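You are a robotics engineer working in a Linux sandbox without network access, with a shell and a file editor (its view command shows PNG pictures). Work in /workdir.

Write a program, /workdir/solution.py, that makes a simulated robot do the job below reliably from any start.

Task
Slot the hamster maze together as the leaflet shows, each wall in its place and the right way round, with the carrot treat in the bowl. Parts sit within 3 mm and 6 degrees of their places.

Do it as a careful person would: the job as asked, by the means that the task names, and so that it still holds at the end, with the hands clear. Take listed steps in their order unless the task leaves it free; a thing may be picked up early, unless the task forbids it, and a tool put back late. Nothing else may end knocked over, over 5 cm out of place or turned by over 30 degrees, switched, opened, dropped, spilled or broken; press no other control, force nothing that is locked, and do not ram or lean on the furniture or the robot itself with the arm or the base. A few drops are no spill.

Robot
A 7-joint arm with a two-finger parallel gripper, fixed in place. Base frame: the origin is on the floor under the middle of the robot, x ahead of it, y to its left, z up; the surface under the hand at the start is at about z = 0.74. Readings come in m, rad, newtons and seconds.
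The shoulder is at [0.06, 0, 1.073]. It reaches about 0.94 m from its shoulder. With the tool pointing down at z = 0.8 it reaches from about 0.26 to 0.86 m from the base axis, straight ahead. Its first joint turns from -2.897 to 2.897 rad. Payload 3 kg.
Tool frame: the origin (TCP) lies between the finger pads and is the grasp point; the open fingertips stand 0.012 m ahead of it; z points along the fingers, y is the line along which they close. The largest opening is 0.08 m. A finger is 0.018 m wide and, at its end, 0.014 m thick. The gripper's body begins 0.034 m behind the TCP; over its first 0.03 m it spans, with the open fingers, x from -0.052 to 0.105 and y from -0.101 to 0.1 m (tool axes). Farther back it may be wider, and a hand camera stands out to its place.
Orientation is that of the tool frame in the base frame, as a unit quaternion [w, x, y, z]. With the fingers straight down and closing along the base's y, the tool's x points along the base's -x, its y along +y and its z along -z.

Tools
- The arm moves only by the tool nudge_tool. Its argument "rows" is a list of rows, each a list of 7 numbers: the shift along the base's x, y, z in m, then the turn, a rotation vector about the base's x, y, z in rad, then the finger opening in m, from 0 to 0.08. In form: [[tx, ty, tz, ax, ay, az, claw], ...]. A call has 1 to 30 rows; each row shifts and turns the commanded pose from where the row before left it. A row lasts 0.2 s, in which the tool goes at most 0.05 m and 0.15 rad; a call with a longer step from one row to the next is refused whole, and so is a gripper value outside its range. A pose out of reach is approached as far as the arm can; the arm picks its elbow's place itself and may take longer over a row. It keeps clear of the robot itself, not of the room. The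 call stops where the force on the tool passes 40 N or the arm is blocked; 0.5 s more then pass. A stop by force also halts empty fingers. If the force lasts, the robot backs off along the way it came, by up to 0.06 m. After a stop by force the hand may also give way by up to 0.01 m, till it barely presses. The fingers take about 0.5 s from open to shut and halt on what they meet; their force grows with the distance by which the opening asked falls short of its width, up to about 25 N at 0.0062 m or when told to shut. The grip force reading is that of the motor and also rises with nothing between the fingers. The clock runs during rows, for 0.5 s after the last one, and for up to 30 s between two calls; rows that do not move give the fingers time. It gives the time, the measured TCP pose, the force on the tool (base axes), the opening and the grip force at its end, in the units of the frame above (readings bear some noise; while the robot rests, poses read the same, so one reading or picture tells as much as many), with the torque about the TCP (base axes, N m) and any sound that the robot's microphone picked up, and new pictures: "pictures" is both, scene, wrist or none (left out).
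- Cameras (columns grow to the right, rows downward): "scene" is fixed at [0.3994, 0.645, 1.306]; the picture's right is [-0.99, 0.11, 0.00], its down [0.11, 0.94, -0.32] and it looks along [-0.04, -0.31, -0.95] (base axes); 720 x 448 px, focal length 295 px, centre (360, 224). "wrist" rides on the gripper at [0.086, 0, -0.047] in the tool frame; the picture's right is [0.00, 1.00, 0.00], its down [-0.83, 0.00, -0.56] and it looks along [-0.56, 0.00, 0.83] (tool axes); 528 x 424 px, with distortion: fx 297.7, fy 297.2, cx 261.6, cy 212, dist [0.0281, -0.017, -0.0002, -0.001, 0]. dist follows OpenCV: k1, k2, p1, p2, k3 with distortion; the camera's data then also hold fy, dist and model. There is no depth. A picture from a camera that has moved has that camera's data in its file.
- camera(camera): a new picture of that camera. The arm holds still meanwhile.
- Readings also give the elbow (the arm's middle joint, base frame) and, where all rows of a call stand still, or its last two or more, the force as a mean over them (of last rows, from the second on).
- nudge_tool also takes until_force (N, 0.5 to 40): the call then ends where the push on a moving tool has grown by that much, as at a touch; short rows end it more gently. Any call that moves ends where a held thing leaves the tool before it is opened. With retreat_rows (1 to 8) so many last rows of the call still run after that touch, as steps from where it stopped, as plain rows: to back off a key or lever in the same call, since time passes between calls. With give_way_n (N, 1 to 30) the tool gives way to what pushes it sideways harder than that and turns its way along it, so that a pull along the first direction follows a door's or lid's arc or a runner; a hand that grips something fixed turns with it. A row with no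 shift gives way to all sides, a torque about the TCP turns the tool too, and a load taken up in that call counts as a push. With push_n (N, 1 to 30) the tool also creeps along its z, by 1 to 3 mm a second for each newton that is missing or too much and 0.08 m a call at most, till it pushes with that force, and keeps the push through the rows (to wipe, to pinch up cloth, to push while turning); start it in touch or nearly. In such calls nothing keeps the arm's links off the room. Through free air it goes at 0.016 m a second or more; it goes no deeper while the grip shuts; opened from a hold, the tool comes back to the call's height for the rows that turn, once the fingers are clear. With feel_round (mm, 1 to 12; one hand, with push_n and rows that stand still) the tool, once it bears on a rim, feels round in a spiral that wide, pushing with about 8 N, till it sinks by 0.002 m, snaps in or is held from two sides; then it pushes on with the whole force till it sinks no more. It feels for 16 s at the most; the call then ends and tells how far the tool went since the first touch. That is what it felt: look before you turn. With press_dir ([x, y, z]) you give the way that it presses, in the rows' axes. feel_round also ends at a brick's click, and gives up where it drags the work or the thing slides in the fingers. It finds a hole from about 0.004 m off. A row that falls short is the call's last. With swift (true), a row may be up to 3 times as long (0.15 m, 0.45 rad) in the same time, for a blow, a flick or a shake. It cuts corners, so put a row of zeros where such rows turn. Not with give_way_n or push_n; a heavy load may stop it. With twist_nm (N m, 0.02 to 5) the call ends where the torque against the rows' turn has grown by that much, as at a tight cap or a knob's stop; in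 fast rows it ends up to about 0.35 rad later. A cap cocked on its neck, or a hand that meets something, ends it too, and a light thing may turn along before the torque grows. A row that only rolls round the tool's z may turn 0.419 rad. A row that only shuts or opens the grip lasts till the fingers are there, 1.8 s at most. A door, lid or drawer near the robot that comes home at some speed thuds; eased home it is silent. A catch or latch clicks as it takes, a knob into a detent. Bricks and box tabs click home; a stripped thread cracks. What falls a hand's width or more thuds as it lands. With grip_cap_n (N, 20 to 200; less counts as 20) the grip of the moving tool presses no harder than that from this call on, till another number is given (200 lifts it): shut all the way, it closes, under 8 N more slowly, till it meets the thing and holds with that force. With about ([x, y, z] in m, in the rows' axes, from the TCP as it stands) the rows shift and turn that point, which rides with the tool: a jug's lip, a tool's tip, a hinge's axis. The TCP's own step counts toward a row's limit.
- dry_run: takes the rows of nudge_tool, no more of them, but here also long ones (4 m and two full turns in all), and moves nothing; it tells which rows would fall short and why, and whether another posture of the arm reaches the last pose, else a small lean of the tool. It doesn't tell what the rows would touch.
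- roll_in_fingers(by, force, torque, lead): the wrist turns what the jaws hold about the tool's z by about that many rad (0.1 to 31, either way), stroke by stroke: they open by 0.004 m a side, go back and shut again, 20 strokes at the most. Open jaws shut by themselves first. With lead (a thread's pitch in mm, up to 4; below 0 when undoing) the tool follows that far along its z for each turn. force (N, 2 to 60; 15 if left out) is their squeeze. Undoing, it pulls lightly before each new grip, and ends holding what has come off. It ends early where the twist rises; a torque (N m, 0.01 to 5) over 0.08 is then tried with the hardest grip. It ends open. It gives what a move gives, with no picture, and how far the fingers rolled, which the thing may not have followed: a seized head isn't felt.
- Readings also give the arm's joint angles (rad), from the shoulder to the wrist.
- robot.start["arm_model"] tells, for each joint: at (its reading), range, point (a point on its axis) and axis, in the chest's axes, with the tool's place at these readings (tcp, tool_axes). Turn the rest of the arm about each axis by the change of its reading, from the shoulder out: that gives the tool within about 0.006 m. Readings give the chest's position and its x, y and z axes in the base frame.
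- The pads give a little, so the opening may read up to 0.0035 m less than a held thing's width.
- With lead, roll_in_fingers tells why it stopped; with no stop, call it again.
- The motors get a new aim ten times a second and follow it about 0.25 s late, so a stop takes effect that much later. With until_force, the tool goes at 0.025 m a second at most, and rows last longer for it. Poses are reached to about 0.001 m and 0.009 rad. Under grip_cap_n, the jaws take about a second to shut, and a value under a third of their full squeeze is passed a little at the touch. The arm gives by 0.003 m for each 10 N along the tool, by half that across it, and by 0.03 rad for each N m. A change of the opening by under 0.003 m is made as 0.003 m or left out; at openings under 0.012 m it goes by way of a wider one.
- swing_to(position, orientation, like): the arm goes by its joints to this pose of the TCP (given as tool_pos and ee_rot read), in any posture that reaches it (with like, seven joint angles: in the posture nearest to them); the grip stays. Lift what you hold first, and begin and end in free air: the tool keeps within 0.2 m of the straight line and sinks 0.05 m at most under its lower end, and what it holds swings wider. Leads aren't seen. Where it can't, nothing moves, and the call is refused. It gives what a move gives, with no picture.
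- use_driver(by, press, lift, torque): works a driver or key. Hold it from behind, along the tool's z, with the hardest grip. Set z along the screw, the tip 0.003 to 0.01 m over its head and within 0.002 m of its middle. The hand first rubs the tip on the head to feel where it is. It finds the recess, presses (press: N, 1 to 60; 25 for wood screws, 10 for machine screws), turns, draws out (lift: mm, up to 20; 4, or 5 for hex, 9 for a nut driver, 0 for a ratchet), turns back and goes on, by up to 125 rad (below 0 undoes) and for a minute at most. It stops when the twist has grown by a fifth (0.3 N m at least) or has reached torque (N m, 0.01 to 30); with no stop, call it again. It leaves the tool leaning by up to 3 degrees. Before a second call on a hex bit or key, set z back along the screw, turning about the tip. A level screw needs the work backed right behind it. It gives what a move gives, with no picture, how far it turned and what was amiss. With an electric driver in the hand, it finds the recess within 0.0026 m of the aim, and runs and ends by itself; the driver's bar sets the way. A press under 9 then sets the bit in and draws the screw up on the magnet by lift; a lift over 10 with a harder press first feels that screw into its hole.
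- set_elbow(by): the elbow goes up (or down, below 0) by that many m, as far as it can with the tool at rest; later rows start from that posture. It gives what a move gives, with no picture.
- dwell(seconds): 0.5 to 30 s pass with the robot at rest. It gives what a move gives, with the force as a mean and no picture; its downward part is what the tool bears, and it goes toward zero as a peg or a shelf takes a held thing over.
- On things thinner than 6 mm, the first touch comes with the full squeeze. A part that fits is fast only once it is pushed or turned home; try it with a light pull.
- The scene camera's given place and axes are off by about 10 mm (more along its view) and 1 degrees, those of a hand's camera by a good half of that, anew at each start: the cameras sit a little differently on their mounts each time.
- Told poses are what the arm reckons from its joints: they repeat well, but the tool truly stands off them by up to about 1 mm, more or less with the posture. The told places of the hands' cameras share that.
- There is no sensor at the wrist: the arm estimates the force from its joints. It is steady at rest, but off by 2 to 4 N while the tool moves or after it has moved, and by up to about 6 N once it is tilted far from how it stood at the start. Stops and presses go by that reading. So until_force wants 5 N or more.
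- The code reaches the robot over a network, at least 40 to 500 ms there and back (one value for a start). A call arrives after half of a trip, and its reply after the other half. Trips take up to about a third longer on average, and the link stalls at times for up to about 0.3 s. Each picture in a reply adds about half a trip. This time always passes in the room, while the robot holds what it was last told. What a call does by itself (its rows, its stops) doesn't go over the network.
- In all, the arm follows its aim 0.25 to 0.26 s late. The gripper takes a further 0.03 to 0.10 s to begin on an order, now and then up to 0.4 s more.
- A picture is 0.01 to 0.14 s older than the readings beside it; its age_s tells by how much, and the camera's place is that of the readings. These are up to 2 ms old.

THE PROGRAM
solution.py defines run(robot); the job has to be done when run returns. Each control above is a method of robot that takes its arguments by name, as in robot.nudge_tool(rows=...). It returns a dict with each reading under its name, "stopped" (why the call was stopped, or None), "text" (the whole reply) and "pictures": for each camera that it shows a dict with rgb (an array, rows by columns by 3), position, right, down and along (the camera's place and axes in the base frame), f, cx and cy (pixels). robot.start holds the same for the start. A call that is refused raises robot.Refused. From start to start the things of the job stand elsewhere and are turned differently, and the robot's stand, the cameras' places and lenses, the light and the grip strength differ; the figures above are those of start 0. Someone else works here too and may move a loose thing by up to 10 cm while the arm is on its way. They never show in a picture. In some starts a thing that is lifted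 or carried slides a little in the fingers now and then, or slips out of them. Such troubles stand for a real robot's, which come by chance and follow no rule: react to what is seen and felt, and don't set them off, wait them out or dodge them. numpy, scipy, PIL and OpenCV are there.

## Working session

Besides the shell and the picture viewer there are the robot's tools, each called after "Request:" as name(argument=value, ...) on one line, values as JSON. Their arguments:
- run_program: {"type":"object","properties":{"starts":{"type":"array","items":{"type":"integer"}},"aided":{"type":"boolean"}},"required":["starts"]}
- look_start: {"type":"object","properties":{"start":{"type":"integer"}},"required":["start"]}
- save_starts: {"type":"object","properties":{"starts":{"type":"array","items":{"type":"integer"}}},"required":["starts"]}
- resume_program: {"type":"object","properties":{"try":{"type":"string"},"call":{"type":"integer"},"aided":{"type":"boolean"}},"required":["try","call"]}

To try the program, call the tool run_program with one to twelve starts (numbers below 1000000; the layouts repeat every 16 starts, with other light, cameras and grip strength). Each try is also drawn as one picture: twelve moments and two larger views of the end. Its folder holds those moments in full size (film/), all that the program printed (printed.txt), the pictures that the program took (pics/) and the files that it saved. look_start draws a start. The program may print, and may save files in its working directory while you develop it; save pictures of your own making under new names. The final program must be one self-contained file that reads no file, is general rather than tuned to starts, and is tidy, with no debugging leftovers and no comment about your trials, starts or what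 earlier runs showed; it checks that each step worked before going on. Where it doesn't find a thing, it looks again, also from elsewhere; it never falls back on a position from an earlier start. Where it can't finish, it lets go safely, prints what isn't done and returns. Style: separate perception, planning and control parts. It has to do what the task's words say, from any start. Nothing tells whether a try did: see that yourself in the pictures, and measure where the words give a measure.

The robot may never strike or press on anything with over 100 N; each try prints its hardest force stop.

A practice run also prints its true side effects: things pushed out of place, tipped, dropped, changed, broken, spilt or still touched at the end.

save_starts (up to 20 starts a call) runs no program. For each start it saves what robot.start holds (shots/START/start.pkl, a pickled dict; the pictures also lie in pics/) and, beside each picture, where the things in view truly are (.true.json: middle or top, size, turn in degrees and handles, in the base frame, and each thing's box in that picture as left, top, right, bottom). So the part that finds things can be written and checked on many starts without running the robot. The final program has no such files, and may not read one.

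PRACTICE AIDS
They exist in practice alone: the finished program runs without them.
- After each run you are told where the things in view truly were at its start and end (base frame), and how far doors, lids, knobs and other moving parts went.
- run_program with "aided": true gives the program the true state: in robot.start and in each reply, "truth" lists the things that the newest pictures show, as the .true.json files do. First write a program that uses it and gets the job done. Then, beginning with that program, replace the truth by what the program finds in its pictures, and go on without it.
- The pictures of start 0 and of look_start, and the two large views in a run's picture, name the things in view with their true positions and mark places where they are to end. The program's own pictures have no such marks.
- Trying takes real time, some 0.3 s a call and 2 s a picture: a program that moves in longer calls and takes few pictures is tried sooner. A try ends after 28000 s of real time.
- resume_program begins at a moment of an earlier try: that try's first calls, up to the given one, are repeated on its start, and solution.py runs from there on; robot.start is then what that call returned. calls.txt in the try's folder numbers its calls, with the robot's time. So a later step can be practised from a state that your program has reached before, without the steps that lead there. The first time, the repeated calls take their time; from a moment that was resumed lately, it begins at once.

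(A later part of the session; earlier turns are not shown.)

```bash
cd /workdir; cat src/70_job.py
```

```text
# ----------------------------------------------------------------------------------------------
# The job
# ----------------------------------------------------------------------------------------------

FLOOR_VIEWS = [viewpoint((0, -0.02, 0), 0.30, 0, -10 * DEG), viewpoint((0.11, -0.04, 0), 0.27, 0, -25 * DEG),
               viewpoint((-0.11, -0.04, 0), 0.27, 0, -25 * DEG), viewpoint((0, -0.02, 0), 0.22, 90 * DEG),
               viewpoint((0, -0.02, 0), 0.22, -45 * DEG)]
RACK_VIEWS = {LONG: camera_at((-0.303, -0.09, 0.235)), CROSS: camera_at((0.14, 0.0, 0.195), -90 * DEG)}
OVERVIEWS = {shape: [viewpoint((x, 0.01, 0), 0.40, 0, lean * DEG, swing * DEG) for lean, swing in ((-3, 16), (-22, -16))]
             for shape, x in ((LONG, -0.15), (CROSS, 0.13))}
SEARCH_PLACES = np.array([(x, y, BOARD_Z) for y in (-0.15, 0.05) for x in (-0.22, 0.17, 0.0, -0.42, 0.38)])
ATTEMPTS = 12
SEATED = 0.0025


class Job:
    def __init__(self, robot):
        self.start = robot.start
        self.arm, self.reach = Arm(robot), Reach(robot.start)
        self.parts, self.done = leaflet_parts(), []
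        self.survey = self.held = None
        self.latest, self.before = {}, {}
        for kind, frames in ((self.walls(LONG), RACKS[LONG]), (self.walls(CROSS), RACKS[CROSS]), (self.posts(), POST_STANDS)):
            for part, frame in zip(kind, frames):
                part.frame = frame

    def walls(self, shape):
        return [part for part in self.parts if isinstance(part, Wall) and part.shape is shape]

    def posts(self):
        return [part for part in self.parts if isinstance(part, Post)]

    def others(self, *parts):
        return [box for other in self.parts if other not in parts and other.frame is not None
                for box in other.boxes(other.frame)]

    def alike(self, post):
        return [wall_box(wall.shape, wall.frame, 0.002) for wall in self.walls(LONG) + self.walls(CROSS) if wall.colour == post.colour]

    def obstacles(self, part=None):
        return fixed_boxes() + self.others(part)

    # Getting about

    def travel(self, goal):
        """Goes up, across and down to a pose, over everything on the board.

        A post would roll off the table if it fell near the edge, so it is carried over the middle of the board.
        """
        arm, part = self.arm, self.held and self.held.part
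        corners = [arm.aim, goal]
        if isinstance(part, Post) and abs(goal[0, 3] - arm.aim[0, 3]) > 0.05:
            inner = [shifted(tool, max(-0.01 - tool[1, 3], 0) * EY) for tool in corners]
            corners[1:1] = [tool for tool in inner if self.reach.joints(at_height(tool, 0.22)) is not None]
        way = [tool for leg in pairwise(corners) for tool in self.reach.route(*leg, 0.015)]
        load = [box for sag in (0, self.held.sag) for box in part.boxes(shifted(self.held.in_hand, sag * EZ))] if part else []
        height = travel_height([arm.aim] + way, arm.opening, load, self.obstacles(part))
        corners = [at_height(tool, max(height, tool[2, 3])) for tool in corners]
        stopped = arm.move(corners[0], *(tool for leg in pairwise(corners) for tool in self.reach.route(*leg)), goal, rest=2)
        if stopped:
            raise Trouble(f"the arm was stopped on its way ({stopped})")
        arm.settle()

    def go_to_look(self, tools):
        """Goes to the first of these poses that can be reached, or near it."""
        for tool in tools:
            tool = self.reach.easy(tool)
            if tool is not None:
                return self.travel(at_height(tool, max(tool[2, 3], travel_height([tool], self.arm.opening, [], self.obstacles()))))
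        raise Trouble("a place to look from is out of reach")

    def look(self, part=None):
        return self.survey.sighted(self.survey.view(self.arm.look(), self.others(part)))

    def look_at(self, point, distance, yaw, part=None, swing=0.0):
        """A view of a point, with the wrist near a given yaw, from where nothing known is in the way if that can be."""
        tools = [viewpoint(point, distance, yaw + turn * DEG, lean * DEG, swing)
                 for lean in (0, -24) for turn in (0, 30, -30, 60, -60, 90, -90)]
        around = point + 0.01 * np.array([EX, -EX, EY, -EY])
        self.go_to_look(sorted(tools, key=lambda tool: hidden(self.others(part), tool @ MOUNT, around).sum()))
        return self.look(part)

    def look_twice(self, part, distance):
        point, yaw = apply(part.frame, part.middle), yaw_of(self.arm.aim)
        return [self.look_at(point, distance, yaw, part, swing * DEG) for swing in (-20, 20)]

    def overview(self, wall, rack=None):
        """Two views of the maze and of a rack, the wall's own if none is named, each time from the same places."""
        views, rack = [], rack or wall.shape
        for tool in OVERVIEWS[rack]:
            self.go_to_look([tool])
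            views.append(self.survey.view(self.arm.look(), self.others(wall)))
        self.latest = {rack: views}
        move = self.survey.follow_floor(views)
        for part in self.done:
            part.frame = move @ part.frame
        return [self.survey.sighted(view) for view in views]

    # Finding things

    def set_board(self, board):
        self.arm.frame = self.reach.board = board

    def find_maze_floor(self):
        arm = self.arm
        self.set_board(find_board([Picture(self.start["pictures"][name], arm.gap) for name in ("scene", "wrist")], arm.tool))
        pictures = []
        for tool in FLOOR_VIEWS:
            self.go_to_look([tool, FLOOR_VIEWS[0]])
            pictures.append(arm.look())
            if len(pictures) == 1:
                board, likeness = match_floor(pictures[0], arm.frame)
                self.set_board(board)
        self.survey = Survey(pictures, arm.frame, self.others())
        self.set_board(self.survey.board)

    def read_rack(self, shape):
        """Tells which wall stands where in a rack, and which way round."""
        self.go_to_look([RACK_VIEWS[shape]])
        view = self.look()
        walls, slots = self.walls(shape), RACKS[shape]
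        colours = np.array([wall_colour(view, shape, slot) for slot in slots])
        misfit = np.linalg.norm(np.array([PAINTS[wall.colour] for wall in walls])[:, None] - colours, axis=2)
        for wall, k in zip(walls, linear_sum_assignment(misfit)[1]):
            wall.frame = slots[k]
        for wall in walls:
            view.blockers = self.others(wall) + finger_boxes(view.tool, view.picture.gap, 0.001)
            frame, share = place_in_slot([view], shape, wall.frame)
            wall.frame = right_way_round(wall, view, frame)

    def read_stands(self):
        """Tells which post is in which stand."""
        self.go_to_look([viewpoint(np.mean([stand[:3, 3] for stand in POST_STANDS], axis=0) + 0.066 * EZ, 0.22)])
        view = self.look()
        redness = [hues(view.colours(apply(stand, POST_HEAD_Z * EZ))[0])[0] for stand in POST_STANDS]
        for post in self.posts():
            post.frame = POST_STANDS[(np.argmax if post.colour == "red" else np.argmin)(redness)]

    def find_small(self, part, near):
        """Looks for the bowl, the carrot or a post, first near a point and then all over the board."""
        locate = {Bowl: locate_bowl, Carrot: locate_carrot, Post: locate_post}[type(part)]
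        for place in sorted(SEARCH_PLACES, key=lambda place: np.linalg.norm(place - near)):
            views = []
            for swing in (-12, 12) if isinstance(part, Post) else (0,):
                self.go_to_look([viewpoint(place, 0.3 + 0.04 * isinstance(part, Post), swing=swing * DEG)])
                views.append(self.look(part))
            for spot in (head_spots(part, self.alike(part), *views) if isinstance(part, Post) else ground_spots(part, *views))[:3]:
                close = [self.look_at(spot, 0.18, 30 * DEG, part, swing * DEG) for swing in (-15, 15)]
                frame, share = locate(part, views + close, spot)
                if share > 0.4:
                    return frame
        return None

    def read_slot(self, wall, slot):
        """The pose of a wall that stands in a rack slot."""
        self.go_to_look([RACK_VIEWS[wall.shape]])
        return place_in_slot([self.look(wall)] + self.overview(wall), wall.shape, slot)[0]

    def find_wall(self, wall):
        """Looks for a wall where it came from, and then wherever its paint newly shows."""
        for rack, before in self.before.items():
            views = self.overview(wall, rack)
            if rack is wall.shape and still_there(wall, views, before):
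                return self.read_slot(wall, slot_at(wall.rest))
            rough = search_wall(wall, views, before)
            frame = self.look_over(wall, views, rough) if on_table(rough[:3, 3]) else None
            if frame is not None:
                return frame
        return None

    def look_over(self, wall, views, rough):
        """The pose of a wall that is near a rough pose, from these views and closer ones, or None."""
        for yaw in (30, -60):
            views += [self.look_at(apply(rough, wall.middle), 0.27, yaw * DEG, wall, swing * DEG) for swing in (-22, 22)]
            frame, share = locate_wall(wall, views, rough)
            if share > 0.42:
                return frame
        return None

    def find(self, part):
        """Finds a part again, beginning where it was last seen."""
        last, part.frame = part.frame, None
        near = SEARCH_PLACES[int(isinstance(part, Carrot))] if last is None else apply(last, part.middle)
        part.frame = self.find_wall(part) if isinstance(part, Wall) else self.find_small(part, near)
        if part.frame is None:
            raise Trouble(f"the {part.name} was not found")

    def check(self, part):
        """Looks whether a part is where it was left, and notes its pose. Returns whether it is."""
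        if isinstance(part, Carrot):
            bowl = self.parts[0]
            return carrot_in_bowl(part, self.look_at(part.frame[:3, 3], 0.16, yaw_of(self.arm.aim), part), bowl.frame)
        views = self.overview(part) if isinstance(part, Wall) else self.look_twice(part, 0.17)
        frame, share = confirm(part, views, part.frame)
        if share > 0.3:
            part.frame = frame
        return share > 0.3

    # Moving a part

    def clasp(self, part):
        self.arm.grip(0.0)
        if not part.least_gap < self.arm.gap < 1.5 * part.width:
            raise Trouble(f"the {part.name} is not in the fingers")

    def take(self, part, hold):
        arm, self.latest = self.arm, {}
        arm.opening = open_width(part)
        self.travel(shifted(part.frame @ hold, 0.042 * (part.frame[:3, 2] if isinstance(part, Wall) else EZ)))
        if not isinstance(part, Wall):
            view = self.survey.view(arm.look(), self.others(part))
            if view.shows(box_points(part.boxes(part.frame)[-1], 0.005)).mean() > 0.8:
                frame, share = fit_pose(cues_of(part, [view]), [part.frame], (0.001, 0.001, 0.0003, 0, 0, 0), part.middle)
                if share < 0.3:
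                    raise Trouble(f"the {part.name} is no longer where it was")
                part.frame = frame
                arm.move(shifted(frame @ hold, 0.030 * EZ), rest=0)
        if arm.move(part.frame @ hold, pace=0.01, until_force=6):
            raise Trouble(f"the fingers met something at the {part.name}")
        self.clasp(part)
        if not isinstance(part, Wall):
            part.rest = as_held(part, part.frame, hold)
        self.held = follow(part, self.survey.view(arm.look(), []))
        arm.move(shifted(arm.aim, way_out(part)), pace=0.008, rest=0)

    def sight_load(self):
        """Where the held part is now."""
        part = self.held.part
        if self.arm.gap < part.least_gap:
            raise Trouble("it slipped out of the fingers")
        view = self.survey.view(self.arm.look(), self.others(part))
        if not self.held.measure(view):
            raise Trouble("it slid in the fingers")
        frame = view.tool @ self.held.in_hand
        view.blockers += part.boxes(frame)
        over_floor = ground_level(frame[:3, 3]) == 0
        part.frame = self.survey.sighted(view, floor=over_floor, rails=not over_floor).tool @ self.held.in_hand
        return part.frame

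    def bring(self, target, rounds):
        """Moves the held part to a pose, by sight."""
        arm = self.arm
        for _ in range(rounds):
            frame = self.sight_load()
            shift, turn = difference(target, frame)
            if np.abs(shift[:2]).max() < 0.0003 and np.abs(turn).max() < 0.15 * DEG and abs(shift[2]) < 0.002:
                break
            if arm.move(shifted(turned(arm.aim, turn, frame[:3, 3]), shift), pace=0.015, rest=2, until_force=12):
                raise Trouble("it met something on its way")

    def work_in(self, goal, along, across):
        """Rubs the held part to and fro under a light push so that it drops in."""
        tool, yaw = self.arm.aim, 0.3 * across / 0.1 * isinstance(self.held.part, Wall)
        steps = [(0, across, 0), (along, 0, yaw), (0, -across, 0), (-along, 0, -yaw), (0, across / 2, 0), (0, 0, 0)]
        self.arm.rub([shifted(turned(tool, turn * EZ, goal[:3, 3]), goal[:3, :2] @ (x, y)) for x, y, turn in steps], 5.0)

    def rises(self, goal):
        """How far each lower corner of the held part is above its place."""
        part = self.held.part
        if isinstance(part, Wall):
            return apply(inverse(goal) @ self.sight_load(), np.outer((-1, 1), part.shape.half * EX))[:, 2]
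        return np.full(2, (self.arm.tool @ self.held.in_hand)[2, 3] - goal[2, 3])

    def sink(self, goal, entry):
        """Pushes the held part down into its place for as long as it makes headway. Returns its corners' rises."""
        arm, part = self.arm, self.held.part
        force, rises = 9.0 if isinstance(part, Wall) else 6.0, np.full(2, np.inf)
        for tries_left in (3, 2, 1, 0):
            seated = (goal @ inverse(self.held.in_hand))[2, 3]
            if arm.aim[2, 3] < seated + 0.025 or not arm.lower(seated + 0.008, force):
                arm.lower(seated - 0.005, force, pace=0.002)
            before, rises = rises, self.rises(goal)
            caught_on_end = entry < 0.02 and np.ptp(rises) > 0.004
            stuck = rises.sum() > before.sum() - 0.002 and not caught_on_end
            if rises.max() < SEATED or isinstance(part, Post) or stuck or not tries_left:
                break
            if caught_on_end:
                arm.move(shifted(arm.aim, apply(goal, (0.0012 * np.sign(rises[0] - rises[1]), 0, 0.004)) - goal[:3, 3]), rest=2)
            elif rises.max() < min(entry - 0.004, 0.025):
                self.work_in(goal, 0.0005, 0.0005)
            else:
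                self.work_in(goal, 0.0012, 0.0015)
        return rises

    def seat(self, goal, entry):
        """Sets the held part, from above, into a place that it enters by `entry`. Returns the pose it has got to.

        A wall that sticks deep in the other walls' slits is left there, as drawing it out would lift them too.
        """
        arm, part = self.arm, self.held.part
        hover = shifted(goal, (entry + 0.004) * EZ)
        for offset in np.array([(0, 0, 0), (0, 0, 0), (0, 0.7, 0), (0, -0.7, 0), (1, 0, 0), (-1, 0, 0)]) * MM:
            self.bring(hover @ pose(offset), 3)
            if isinstance(part, Carrot):
                arm.lower((goal @ inverse(self.held.in_hand))[2, 3])
                return goal
            rises = self.sink(goal, entry)
            if rises.max() < (SEATED if isinstance(part, Wall) else entry / 2):
                return goal
            if rises.max() < entry / 3 or rises.min() < SEATED and rises.max() < min(entry, 0.012) - 0.0015:
                return part.frame
            arm.move(shifted(arm.aim, (entry + 0.008 - rises.min()) * EZ), pace=0.01, rest=2)
        raise Trouble(f"the {part.name} does not go into its place")

    def press_home(self, wall):
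        """Presses on a wall that stands too high in its place, at its higher end first, and feels how high it is then."""
        arm, home, rises = self.arm, nearest_home(wall, self.survey.floor), []
        arm.opening = 0.0
        spots = [(wall.shape.bays[k], 0, wall.shape.height + FINGERTIP) for k in (0, -1)]
        for spot in sorted(spots, key=lambda spot: -apply(wall.frame, spot)[2]):
            top = apply(home, spot)
            tool = min((tool_down(top, yaw * DEG) for yaw in range(-135, 180, 45)),
                       key=lambda tool: strain(shifted(tool, 0.004 * EZ), [0.0], self.obstacles(wall), self.reach)
                       + awkward(tool, self.reach))
            self.travel(at_height(tool, apply(wall.frame, spot)[2] + 0.02))
            arm.lower(top[2] - 0.004, 12.0)
            arm.press(15.0)
            rises.append(arm.tool[2, 3] - top[2])
            arm.move(shifted(arm.aim, 0.02 * EZ), rest=0)
        wall.frame = shifted(home, max(*rises, 0.0) * EZ)

    def straighten(self, post):
        """Sets a post that leans in its hole upright, by shutting the fingers on its head."""
        arm, home = self.arm, nearest_home(post, self.survey.floor)
        yaw = np.arctan2(post.frame[1, 2], post.frame[0, 2])
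        tool = min((tool_down(apply(home, POST_HEAD_Z * EZ), yaw + turn) for turn in (0, np.pi)),
                   key=lambda tool: awkward(tool, self.reach))
        arm.opening = post.width + 0.024
        self.travel(shifted(tool, 0.04 * EZ))
        miss = difference(arm.aim, self.look().tool)[0]
        arm.move(shifted(tool, miss), pace=0.01, until_force=6)
        arm.grip(0.0)
        arm.grip(post.width + LOOSE)
        arm.move(shifted(arm.aim, 0.04 * EZ), pace=0.01, rest=0)
        post.frame = home

    def carry_over(self, goal, height):
        self.travel(shifted(goal, (height + self.held.sag + 0.01) * EZ) @ inverse(self.held.in_hand))

    def release(self, frame):
        arm, part, self.held = self.arm, self.held.part, None
        part.frame = frame
        arm.grip(max(arm.gap, part.width) + LOOSE)
        arm.move(shifted(arm.aim, 0.04 * EZ), pace=0.01, rest=0)

    def plan_home(self, part):
        candidates = [(cost, hold) for cost, hold in holds(part) if in_sight(part, hold)]
        return plan_carry(part, candidates, homes(part, self.survey.floor), self.obstacles(part), self.reach)

    def carry_home(self, part, hold, goal):
        self.take(part, hold)
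        self.carry_over(goal, part.entry)
        self.release(self.seat(goal, part.entry))

    def handy_slots(self, wall):
        """The free rack slots, first those from which a wall can be carried home."""
        return sorted(free_slots(wall, self.others(wall)),
                      key=lambda slot: (self.planned_at(wall, slot, self.plan_home) is None, np.linalg.norm(slot[:2, 3])))

    def rack(self):
        """Stands the held wall in the rack. It is first pressed on a rail, which sets it level in the fingers."""
        arm, wall, depth = self.arm, self.held.part, RAIL_Z - BOARD_Z
        for in_hand, slot in product((self.held.in_hand, self.held.gripped), self.handy_slots(wall)):
            self.held.in_hand, hold = in_hand, inverse(in_hand)
            if strain(slot @ hold, [wall.width + LOOSE], self.obstacles(wall), self.reach) < np.inf:
                break
        else:
            raise Trouble(f"no slot can be reached with the {wall.name}")
        on_rail = slot @ pose((0, np.mean(RAIL_SIDES), depth))
        self.carry_over(on_rail, 0.0)
        arm.lower((on_rail @ hold)[2, 3] - 0.012, 6.0)
        arm.press(10.0)
        view = self.survey.view(arm.look(), [])
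        wall.frame = on_rail
        self.held = follow(wall, view)
        arm.move(shifted(arm.aim, 0.008 * EZ), pace=0.008, rest=2)
        self.seat(slot, depth)
        self.release(slot)
        wall.frame = self.read_slot(wall, slot)

    def set_down(self):
        """Lowers the held part where it is until it rests on something, and lets go."""
        arm = self.arm
        arm.lower((at_height(self.held.part.home, TABLE_Z) @ inverse(self.held.in_hand))[2, 3], 5.0)
        self.release(arm.tool @ self.held.in_hand)

    def let_go(self):
        """Frees the hand after a mishap. Returns whether the part's place is known afterwards."""
        arm, part = self.arm, self.held and self.held.part
        try:
            if isinstance(part, Wall) and part.least_gap < arm.gap < 1.5 * part.width:
                self.rack()
                return True
            if part and arm.gap > part.least_gap:
                if not isinstance(part, Wall):
                    self.carry_over(part.rest, part.entry)
                self.set_down()
        except Trouble as trouble:
            print(f"{part.name}: {trouble}")
            if self.held and arm.gap > part.least_gap:
                self.set_down()
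        if self.held:
            part.frame, self.held = arm.tool @ self.held.in_hand, None
        arm.grip(min(arm.gap + 0.02, WIDE_OPEN))
        arm.move(at_height(arm.aim, max(arm.aim[2, 3], 0.16)))
        return False

    def planned_at(self, part, frame, plan):
        """The plan that there would be for a part if it were at another pose."""
        frame, part.frame = part.frame, frame
        result = plan(part)
        part.frame = frame
        return result

    def rake(self, part, plan):
        """Slides a small part to a place for which there is a plan, with a post that then goes back where it was."""
        arm = self.arm
        post = min((post for post in self.posts() if post is not part),
                   key=lambda post: np.linalg.norm(post.frame[:3, 3] - part.frame[:3, 3]))
        obstacles = fixed_boxes() + self.others(part, post)
        rakes = list(islice(plan_rakes(part, post, obstacles, self.reach), 12))
        if not rakes:
            raise Trouble(f"the {part.name} can't be reached")
        hold, way, end = next((rake for rake in rakes if self.planned_at(part, rake[2], plan)), rakes[0])
        self.take(post, hold)
        self.carry_over(way[0], BOWL_HEIGHT)
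        self.bring(shifted(way[0], (BOWL_HEIGHT + 0.01) * EZ), 2)
        if not arm.lower((way[0] @ inverse(self.held.in_hand))[2, 3]):
            arm.move(*(shifted(arm.aim, frame[:3, 3] - way[0][:3, 3]) for frame in way[1:]), pace=0.03, until_force=7)
            part.frame = end
        self.carry_over(post.rest, post.entry)
        self.release(self.seat(post.rest, post.entry + 0.002))

    def rearrange(self, part, plan):
        """Puts a part down anew as planned, or first slides it to where that can be done."""
        planned = plan(part)
        if planned:
            hold, goal = planned
            self.take(part, hold)
            self.travel(shifted(goal @ inverse(self.held.in_hand), 0.015 * EZ))
            self.set_down()
        else:
            self.rake(part, plan)
        return False

    def plan_pinch(self, wall):
        return plan_pinch(wall, free_slots(wall, self.others(wall)), self.obstacles(wall), self.reach)

    def plan_lifting(self, wall):
        places = [place for place in trestle_places(wall, self.survey.floor) if self.planned_at(wall, place, self.plan_pinch)]
        return plan_lifting(wall, places, self.obstacles(wall), self.reach)

    def pinch(self, wall, tool, opening, hold):
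        """Takes a fallen wall by its faces. It comes into line with the fingers as they rise."""
        arm = self.arm
        arm.opening = opening
        self.travel(shifted(tool, 0.04 * wall.frame[:3, 2]))
        if arm.move(tool, pace=0.01, until_force=6):
            raise Trouble(f"the fingers met something at the {wall.name}")
        arm.grip(0.0)
        arm.move(shifted(tool, 0.015 * EZ), pace=0.008)
        if arm.move(shifted(arm.aim, -wall.shape.height * tool[2, 2] * EZ), pace=0.01, until_force=6):
            raise Trouble(f"the {wall.name} is caught on something")
        self.clasp(wall)
        self.held = Held(wall, inverse(hold))

    def lay_on_trestle(self, wall, hold, width, place):
        """Lifts a lying wall by its edges onto the standing walls, where it can be taken by its faces."""
        arm, tool = self.arm, wall.frame @ hold
        arm.opening = edge_opening(width)
        self.travel(shifted(tool, 0.04 * EZ))
        tool = shifted(tool, difference(arm.aim, self.look(wall).tool)[0])
        arm.move(shifted(tool, 0.008 * EZ), pace=0.01, rest=0)
        arm.lower(tool[2, 3] - 0.006, 5.0, pace=0.001)
        arm.grip(0.0)
        if abs(arm.gap - width) > 0.005:
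            raise Trouble(f"the {wall.name} is not in the fingers")
        self.held = Held(wall, inverse(hold))
        if arm.move(shifted(arm.aim, 0.008 * EZ), pace=0.008) or arm.move(shifted(arm.aim, 0.02 * EZ), pace=0.008, until_force=6):
            raise Trouble(f"the {wall.name} is caught on something")
        self.carry_over(place, 0.0)
        self.set_down()

    def shove(self, wall):
        """Pushes a fallen wall lengthwise, if possible to where it can be taken."""
        arm, shoves = self.arm, list(plan_shoves(wall, self.obstacles(wall), self.reach))
        if not shoves:
            raise Trouble(f"the {wall.name} can't be reached")
        first, last, end = next((shove for shove, plan in product(shoves, (self.plan_pinch, self.plan_lifting))
                                 if self.planned_at(wall, shove[2], plan)), shoves[-1])
        arm.opening = 0.0
        self.travel(shifted(first, 0.04 * EZ))
        if not arm.move(first, last, pace=0.008, until_force=5):
            wall.frame = end
        arm.move(shifted(arm.aim, 0.003 * unit(first[:3, 3] - last[:3, 3])), shifted(arm.aim, 0.04 * EZ), pace=0.01, rest=0)

    def rescue(self, wall):
        """Takes one step toward standing a fallen wall in its rack again."""
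        if CROSS not in self.before:
            self.before[CROSS] = self.overview(wall, CROSS)
        self.latest = {}
        if plan := self.plan_pinch(wall):
            self.pinch(wall, *plan)
            return self.rack()
        if plan := self.plan_lifting(wall):
            self.lay_on_trestle(wall, *plan)
        else:
            self.shove(wall)
        frame = self.look_over(wall, [], wall.frame)
        if frame is None:
            raise Trouble(f"the {wall.name} is not where it was put")
        wall.frame = frame

    def advance(self, part):
        """Takes one step toward bringing a part home. Returns whether its place is known afterwards."""
        obstacles = self.obstacles(part)
        if isinstance(part, (Wall, Post)) and above_home(part, self.survey.floor):
            (self.press_home if isinstance(part, Wall) else self.straighten)(part)
            return self.check(part)
        if isinstance(part, Wall):
            if slot_at(part.frame) is None:
                self.rescue(part)
                return True
            self.before, part.rest = {part.shape: self.latest.get(part.shape) or self.overview(part)}, part.frame
        if isinstance(part, Bowl) and tilt(part.frame) > 50 * DEG:
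            return self.rearrange(part, lambda bowl: plan_tipping(bowl, obstacles, self.reach))
        if plan := self.plan_home(part):
            self.carry_home(part, *plan)
            return self.check(part)
        if isinstance(part, Post):
            places = [place for place in resting_places(part, obstacles) if self.planned_at(part, place, self.plan_home)]
            return self.rearrange(part, lambda post: plan_carry(post, holds(post), places, obstacles, self.reach))
        if not isinstance(part, Wall):
            self.rake(part, self.plan_home)
            return False
        plan = plan_carry(part, holds(part), self.handy_slots(part)[:1], obstacles, self.reach)
        if not plan:
            raise Trouble(f"the {part.name} can't be reached")
        self.take(part, plan[0])
        self.rack()
        return True

    def fit(self, part):
        """Brings a part home, whatever happens to it on the way. Returns whether it is there."""
        known = part.frame is not None
        for _ in range(ATTEMPTS):
            try:
                if not known:
                    self.find(part)
                if at_home(part, self.survey.floor):
                    return True
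                known = self.advance(part)
            except Trouble as trouble:
                print(f"{part.name}: {trouble}")
                known = self.let_go()
                if part.frame is None:
                    break
        return False

    def prepare(self):
        self.find_maze_floor()
        for shape in (CROSS, LONG):
            self.read_rack(shape)
        self.read_stands()

    def build(self):
        self.prepare()
        for part in self.parts:
            if part not in self.done:
                if not self.fit(part):
                    break
                self.done.append(part)
        self.go_to_look(FLOOR_VIEWS)


def run(robot):
    job = Job(robot)
    try:
        job.build()
    except Trouble as trouble:
        print(trouble)
    left = [part.name for part in job.parts if part not in job.done]
    print(f"Not in place: {', '.join(left)}." if left else "The maze is complete.")
```

```bash
cd /workdir; cat src/10_base.py src/20_kit.py src/60_arm.py
```

```text
"""Slots the hamster maze together as its leaflet shows.

Parts of this file: the kit's geometry, perception, planning, control, and the job itself.
Lengths are in m. Poses are 4 x 4 matrices. The board frame has its origin in the middle of the
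maze floor's top face, x along the grooves (toward the bowl's seat), y toward the leaflet, z up.
"""
from dataclasses import dataclass
from itertools import islice, pairwise, product
from typing import Callable

import cv2
import numpy as np
from scipy import ndimage
from scipy.optimize import least_squares, linear_sum_assignment
from scipy.spatial.transform import Rotation

MM = 0.001
DEG = np.pi / 180
EX, EY, EZ = np.eye(3)


class Trouble(Exception):
    """A step did not work."""


def pose(position=(0, 0, 0), rotvec=(0, 0, 0)):
    result = np.eye(4)
    result[:3, :3] = cv2.Rodrigues(np.asarray(rotvec, float))[0]
    result[:3, 3] = position
    return result


def inverse(frame):
    result = np.eye(4)
    result[:3, :3] = frame[:3, :3].T
    result[:3, 3] = -frame[:3, :3].T @ frame[:3, 3]
    return result


def apply(frame, points):
    return np.asarray(points, float) @ frame[:3, :3].T + frame[:3, 3]


def shifted(frame, shift):
    return pose(shift) @ frame


def at_height(frame, z):
    return shifted(frame, EZ * (z - frame[2, 3]))


def turned(frame, rotvec, about):
    return pose(about, rotvec) @ pose(-np.asarray(about)) @ frame


def difference(to, start):
    """The shift and the rotation vector that lead from one pose to another."""
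    return to[:3, 3] - start[:3, 3], Rotation.from_matrix(to[:3, :3] @ start[:3, :3].T).as_rotvec()


def unit(vectors):
    return vectors / np.maximum(np.linalg.norm(vectors, axis=-1, keepdims=True), 1e-12)


def axis_frame(origin, axis):
    """A frame with its z along the axis and its x level."""
    level = unit(np.cross(EZ, axis) + 1e-6 * EX)
    frame = pose(origin)
    frame[:3, :3] = np.array([level, np.cross(axis, level), axis]).T
    return frame


@dataclass
class Box:
    frame: np.ndarray
    half: np.ndarray

    @staticmethod
    def between(low, high, frame=np.eye(4)):
        low, high = np.asarray(low, float), np.asarray(high, float)
        return Box(frame @ pose((low + high) / 2), np.abs(high - low) / 2)

    def distance(self, points):
        """Signed distance of the points from the box."""
        over = np.abs(apply(inverse(self.frame), points)) - self.half
        return np.linalg.norm(np.maximum(over, 0), axis=-1) + np.minimum(over.max(axis=-1), 0)

    def entered(self, eye, points):
        """At what share of its length each sight line from the eye through a point enters the box; infinite if it misses."""
        back = inverse(self.frame)
        eye = apply(back, eye)
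        ray = apply(back, points) - eye + 1e-12
        a, b = (-self.half - eye) / ray, (self.half - eye) / ray
        enter, leave = np.minimum(a, b).max(axis=-1), np.maximum(a, b).min(axis=-1)
        return np.where((enter < leave) & (leave > 0), enter, np.inf)


# ----------------------------------------------------------------------------------------------
# The kit and the hand
# ----------------------------------------------------------------------------------------------

TABLE_HEIGHT, TABLE_EDGE_Y = 0.74, -0.24
TABLE_Z, BOARD_Z, SEAT_Z, RAIL_Z = -0.025, -0.016, -0.012, -0.002
FLOOR_HALF = (0.141, 0.121)
BOARD_LOW, BOARD_HIGH = (-0.440, -0.179), (0.400, 0.151)
GROOVE_Y = (-0.079, -0.019, 0.041, 0.101)
GROOVE_HALF = (0.1333, 0.0022)
RAIL_SIDES = (0.0022, 0.0082)
BOWL_SEAT, BOWL_SEAT_RADIUS = (0.090, -0.049), 0.0153
POST_HOLES, POST_HOLE_RADIUS = {"green": (-0.126, -0.109), "red": (0.090, -0.109)}, 0.0042

MOUNT = np.array([[0, -0.8270, -0.5622, 0.0858],
                  [1, 0, 0, 0],
                  [0, -0.5622, 0.8270, -0.0478],
                  [0, 0, 0, 1]])
FINGERTIP, WIDE_OPEN, LOOSE = 0.012, 0.079, 0.009


def finger_boxes(tool, gap, margin=0.0):
    """The fingers, which widen from their pads toward the hand."""
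    boxes = []
    for side in (-1, 1):
        for outer, half_width, back, front in ((0.015, 0.009, -0.008, FINGERTIP), (0.021, 0.0105, -0.018, -0.008),
                                               (0.028, 0.0105, -0.045, -0.018)):
            boxes.append(Box.between((-half_width - margin, side * (gap / 2 - margin), back - margin),
                                     (half_width + margin, side * (gap / 2 + outer + margin), front + margin), tool))
    return boxes


THICKNESS, DOOR_HALF = 0.004, 0.02
BOWL_RADIUS, BOWL_BORE, BOWL_FOOT, BOWL_HEIGHT = 0.017, 0.0138, 0.015, 0.027
CARROT_SIDE = 0.015
POST_HEIGHT, POST_RADIUS, POST_HEAD_RADIUS, POST_HEAD_SPAN = 0.121, 0.004, 0.008, (0.100, 0.112)
POST_HEAD_Z, POST_NECK_Z = np.mean(POST_HEAD_SPAN), 0.0897

# Each paint as the logarithms of red to green and of blue to green.
PAINTS = {"blue": (-0.74, 0.51), "green": (-0.72, -0.67), "brown": (0.29, -0.66), "yellow": (0.35, -2.1),
          "white": (0.07, -0.13), "pink": (0.5, 0.02), "red": (1.6, -0.3)}
SHAFT_HUE = (0.4, -0.65)


@dataclass(frozen=True)
class WallShape:
    """A wall's own frame: origin in the middle of its lower edge, x along it, z up."""
    half: float
    height: float
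    slots: tuple
    slot_span: tuple
    bays: tuple
    door_height: float
    rail_half: float


LONG = WallShape(0.133, 0.082, (-0.12, -0.06, 0.0, 0.06, 0.12), (0.042, 0.082), (-0.09, -0.03, 0.03, 0.09), 0.050, 0.125)
CROSS = WallShape(0.103, 0.070, (-0.09, -0.03, 0.03, 0.09), (0.0, 0.030), (-0.06, 0.0, 0.06), 0.038, 0.100)
RACKS = {LONG: [pose((-0.303, y, BOARD_Z)) for y in (-0.039, 0.011, 0.061, 0.111)],
         CROSS: [pose((x, 0.016, BOARD_Z), 90 * DEG * EZ) for x in (0.185, 0.230, 0.275, 0.320, 0.365)]}
POST_STANDS = [pose((x, -0.109, BOARD_Z)) for x in (-0.360, -0.300)]


class Part:
    """A loose part. All its poses are in the board frame.

    `home` is where it belongs and `entry` how far it travels down into that place. `frame` is where it was last
    seen, or None while it is lost, and `rest` the place in a rack or stand that it came from. `middle` is a point
    in its own frame. Fingers that hold it are at most about `width` and at least `least_gap` apart.
    """

    entry = -SEAT_Z

    def __init__(self, name, home):
        self.name, self.home = name, home
        self.frame = self.rest = None


class Bowl(Part):
    width, least_gap, middle = 2 * BOWL_RADIUS, 0.017, EZ * BOWL_HEIGHT / 2

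    def boxes(self, frame):
        return [Box.between((-BOWL_FOOT, -BOWL_FOOT, 0), (BOWL_FOOT, BOWL_FOOT, BOWL_HEIGHT),
                            frame @ pose(rotvec=turn * EZ)) for turn in (0, 45 * DEG)]


class Carrot(Part):
    width, least_gap, middle, entry = CARROT_SIDE, 0.0075, np.zeros(3), 0.006

    def boxes(self, frame):
        return [Box(frame, np.full(3, CARROT_SIDE / 2))]


class Post(Part):
    width, least_gap, middle = 2 * POST_HEAD_RADIUS, 0.004, EZ * POST_HEIGHT / 2

    def __init__(self, colour):
        super().__init__(f"{colour} post", pose((*POST_HOLES[colour], SEAT_Z)))
        self.colour = colour

    def boxes(self, frame):
        neck = POST_HEAD_SPAN[0]
        return [Box.between((-r, -r, low), (r, r, high), frame)
                for r, low, high in ((POST_RADIUS, 0, neck), (POST_HEAD_RADIUS, neck, POST_HEIGHT))]


class Wall(Part):
    width, least_gap = THICKNESS, 0.002

    def __init__(self, colour, shape, line, doors=()):
        """`line` counts the grooves from the posts' side, or the long walls' slots from the left."""
        home = (pose((0, GROOVE_Y[line], SEAT_Z)) if shape is LONG else
                pose((LONG.slots[line], np.mean(GROOVE_Y), 0), 90 * DEG * EZ))
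        super().__init__(f"{colour} {'long' if shape is LONG else 'cross'} wall", home)
        self.colour, self.shape, self.middle = colour, shape, EZ * shape.height / 2
        self.entry = -SEAT_Z if shape is LONG else SEAT_Z + LONG.height
        self.doors = np.array([bay in doors for bay in range(len(shape.bays))])
        self.symmetric = np.array_equal(self.doors, self.doors[::-1])

    def boxes(self, frame):
        return [wall_box(self.shape, frame)]

    def in_doorway(self, points, margin=0.0):
        beside = np.abs(points[..., :1] - np.array(self.shape.bays)[self.doors])
        return np.any(beside < DOOR_HALF + margin, axis=-1) & (points[..., 2] < self.shape.door_height + margin)


def wall_box(shape, frame, margin=0.0):
    return Box.between((-shape.half - margin, -THICKNESS / 2 - margin, 0),
                       (shape.half + margin, THICKNESS / 2 + margin, shape.height + margin), frame)


def leaflet_parts():
    """The parts in the order of the leaflet's steps 2 to 7."""
    return [Bowl("bowl", pose((*BOWL_SEAT, SEAT_Z))), Carrot("carrot", pose((*BOWL_SEAT, SEAT_Z + BOWL_HEIGHT + 0.002))),
            Wall("blue", LONG, 2, (0, 2)), Wall("brown", LONG, 3),
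            Wall("green", LONG, 0, (0,)), Wall("yellow", LONG, 1, (1, 3)),
            Wall("white", CROSS, 2, (0, 2)), Wall("red", CROSS, 1, (0, 1, 2)), Wall("brown", CROSS, 0),
            Wall("brown", CROSS, 4), Wall("pink", CROSS, 3, (1, 2)),
            Post("red"), Post("green")]


def fixed_boxes():
    """The table, the board, the maze floor, the racks' rails and the posts' stands."""
    boxes = [Box.between((-0.7, TABLE_EDGE_Y, -0.1), (0.7, 0.5, TABLE_Z)),
             Box.between((*BOARD_LOW, -0.1), (*BOARD_HIGH, BOARD_Z)),
             Box.between((-FLOOR_HALF[0], -FLOOR_HALF[1], -0.1), (*FLOOR_HALF, 0))]
    boxes += [Box.between((-shape.rail_half, -RAIL_SIDES[1], 0), (shape.rail_half, RAIL_SIDES[1], RAIL_Z - BOARD_Z), frame)
              for shape, frames in RACKS.items() for frame in frames]
    return boxes + [Box.between((-0.010, -0.010, 0), (0.010, 0.010, RAIL_Z - BOARD_Z), frame) for frame in POST_STANDS]


def ground_level(point):
    if np.all(np.abs(point[:2]) < FLOOR_HALF):
        return 0.0
    return BOARD_Z if np.all((point[:2] > BOARD_LOW) & (point[:2] < BOARD_HIGH)) else TABLE_Z


def on_table(point):
    return abs(point[0]) < 0.6 and TABLE_EDGE_Y - 0.02 < point[1] < 0.25


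def tilt(frame):
    return np.arccos(np.clip(frame[2, 2], -1, 1))


# ----------------------------------------------------------------------------------------------
# Control
# ----------------------------------------------------------------------------------------------

class Arm:
    """Moves the tool. Poses and forces are in `frame`: the base frame at first, later the board's."""

    GIVE = 0.0004

    def __init__(self, robot):
        self.robot, self.reply = robot, robot.start
        self.frame = np.eye(4)
        self.commanded = tool_pose(self.reply)
        self.opening = min(self.reply["finger_gap"], 0.08)

    @property
    def tool(self):
        return inverse(self.frame) @ tool_pose(self.reply)

    @property
    def aim(self):
        return inverse(self.frame) @ self.commanded

    @property
    def force(self):
        return self.frame[:3, :3].T @ self.reply.get("mean force", self.reply["contact_force"])

    @property
    def gap(self):
        return self.reply["finger_gap"]

    @property
    def joints(self):
        return np.array(self.reply["joint angles"])

    def move(self, *poses, pace=0.04, turn=0.14, rest=1, grip=None, **options):
        """Goes straight through the poses at up to `pace` m a row, and then sets the opening to `grip`, if that is given.

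        Returns why it was stopped, or None.
        """
        rows = []
        for target in poses:
            shift, rotvec = difference(self.frame @ target, self.commanded)
            count = max(1, int(np.ceil(max(np.linalg.norm(shift) / pace, np.linalg.norm(rotvec) / turn))))
            shares = np.r_[0.5, np.ones(count - 1), 0.5] / count if count > 1 else [1.0]
            rows += [[*(share * shift), *(share * rotvec), self.opening] for share in shares]
            self.commanded = self.frame @ target
        self.opening = self.opening if grip is None else grip
        rows = np.array(rows + [[0] * 6 + [self.opening]] * rest, float)
        for part in np.array_split(rows, -(-len(rows) // 30)):
            self.reply = self.robot.nudge_tool(rows=part.tolist(), **options)
            stopped = self.reply["stopped"] or ("out of reach" if "out of reach" in self.reply["text"] else None)
            if stopped:
                self.commanded = tool_pose(self.reply)
                if "left the tool" in stopped:
                    raise Trouble("it slipped out of the fingers")
                return stopped
        return None

    def lower(self, z, force=6.0, pace=0.005):
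        """Goes straight down to a height, or until the tool meets something. Returns whether it met something."""
        return bool(self.move(at_height(self.aim, z), pace=pace, until_force=force))

    def rub(self, poses, force):
        """Goes through the poses while it presses down with a steady force."""
        self.move(*poses, push_n=force, press_dir=[0, 0, -1], rest=2)
        self.commanded = shifted(tool_pose(self.reply), -force * self.GIVE * EZ)

    def press(self, force):
        self.rub([self.aim] * 8, force)

    def grip(self, opening):
        self.move(grip=opening)

    def settle(self):
        """In free air: brings the elbow back up if it has wandered to one side, and the tool to its aim if it has drifted."""
        if abs(self.joints[2]) > 0.7:
            self.reply = self.robot.set_elbow(by=0.2)
        aim, (shift, turn) = self.aim, difference(self.aim, self.tool)
        if np.linalg.norm(shift) > 0.0015 or np.linalg.norm(turn) > 0.7 * DEG:
            self.commanded = tool_pose(self.reply)
            self.move(aim, rest=2)

    def look(self, camera="wrist"):
        return Picture(self.robot.camera(camera=camera)["pictures"][camera], self.gap)
```

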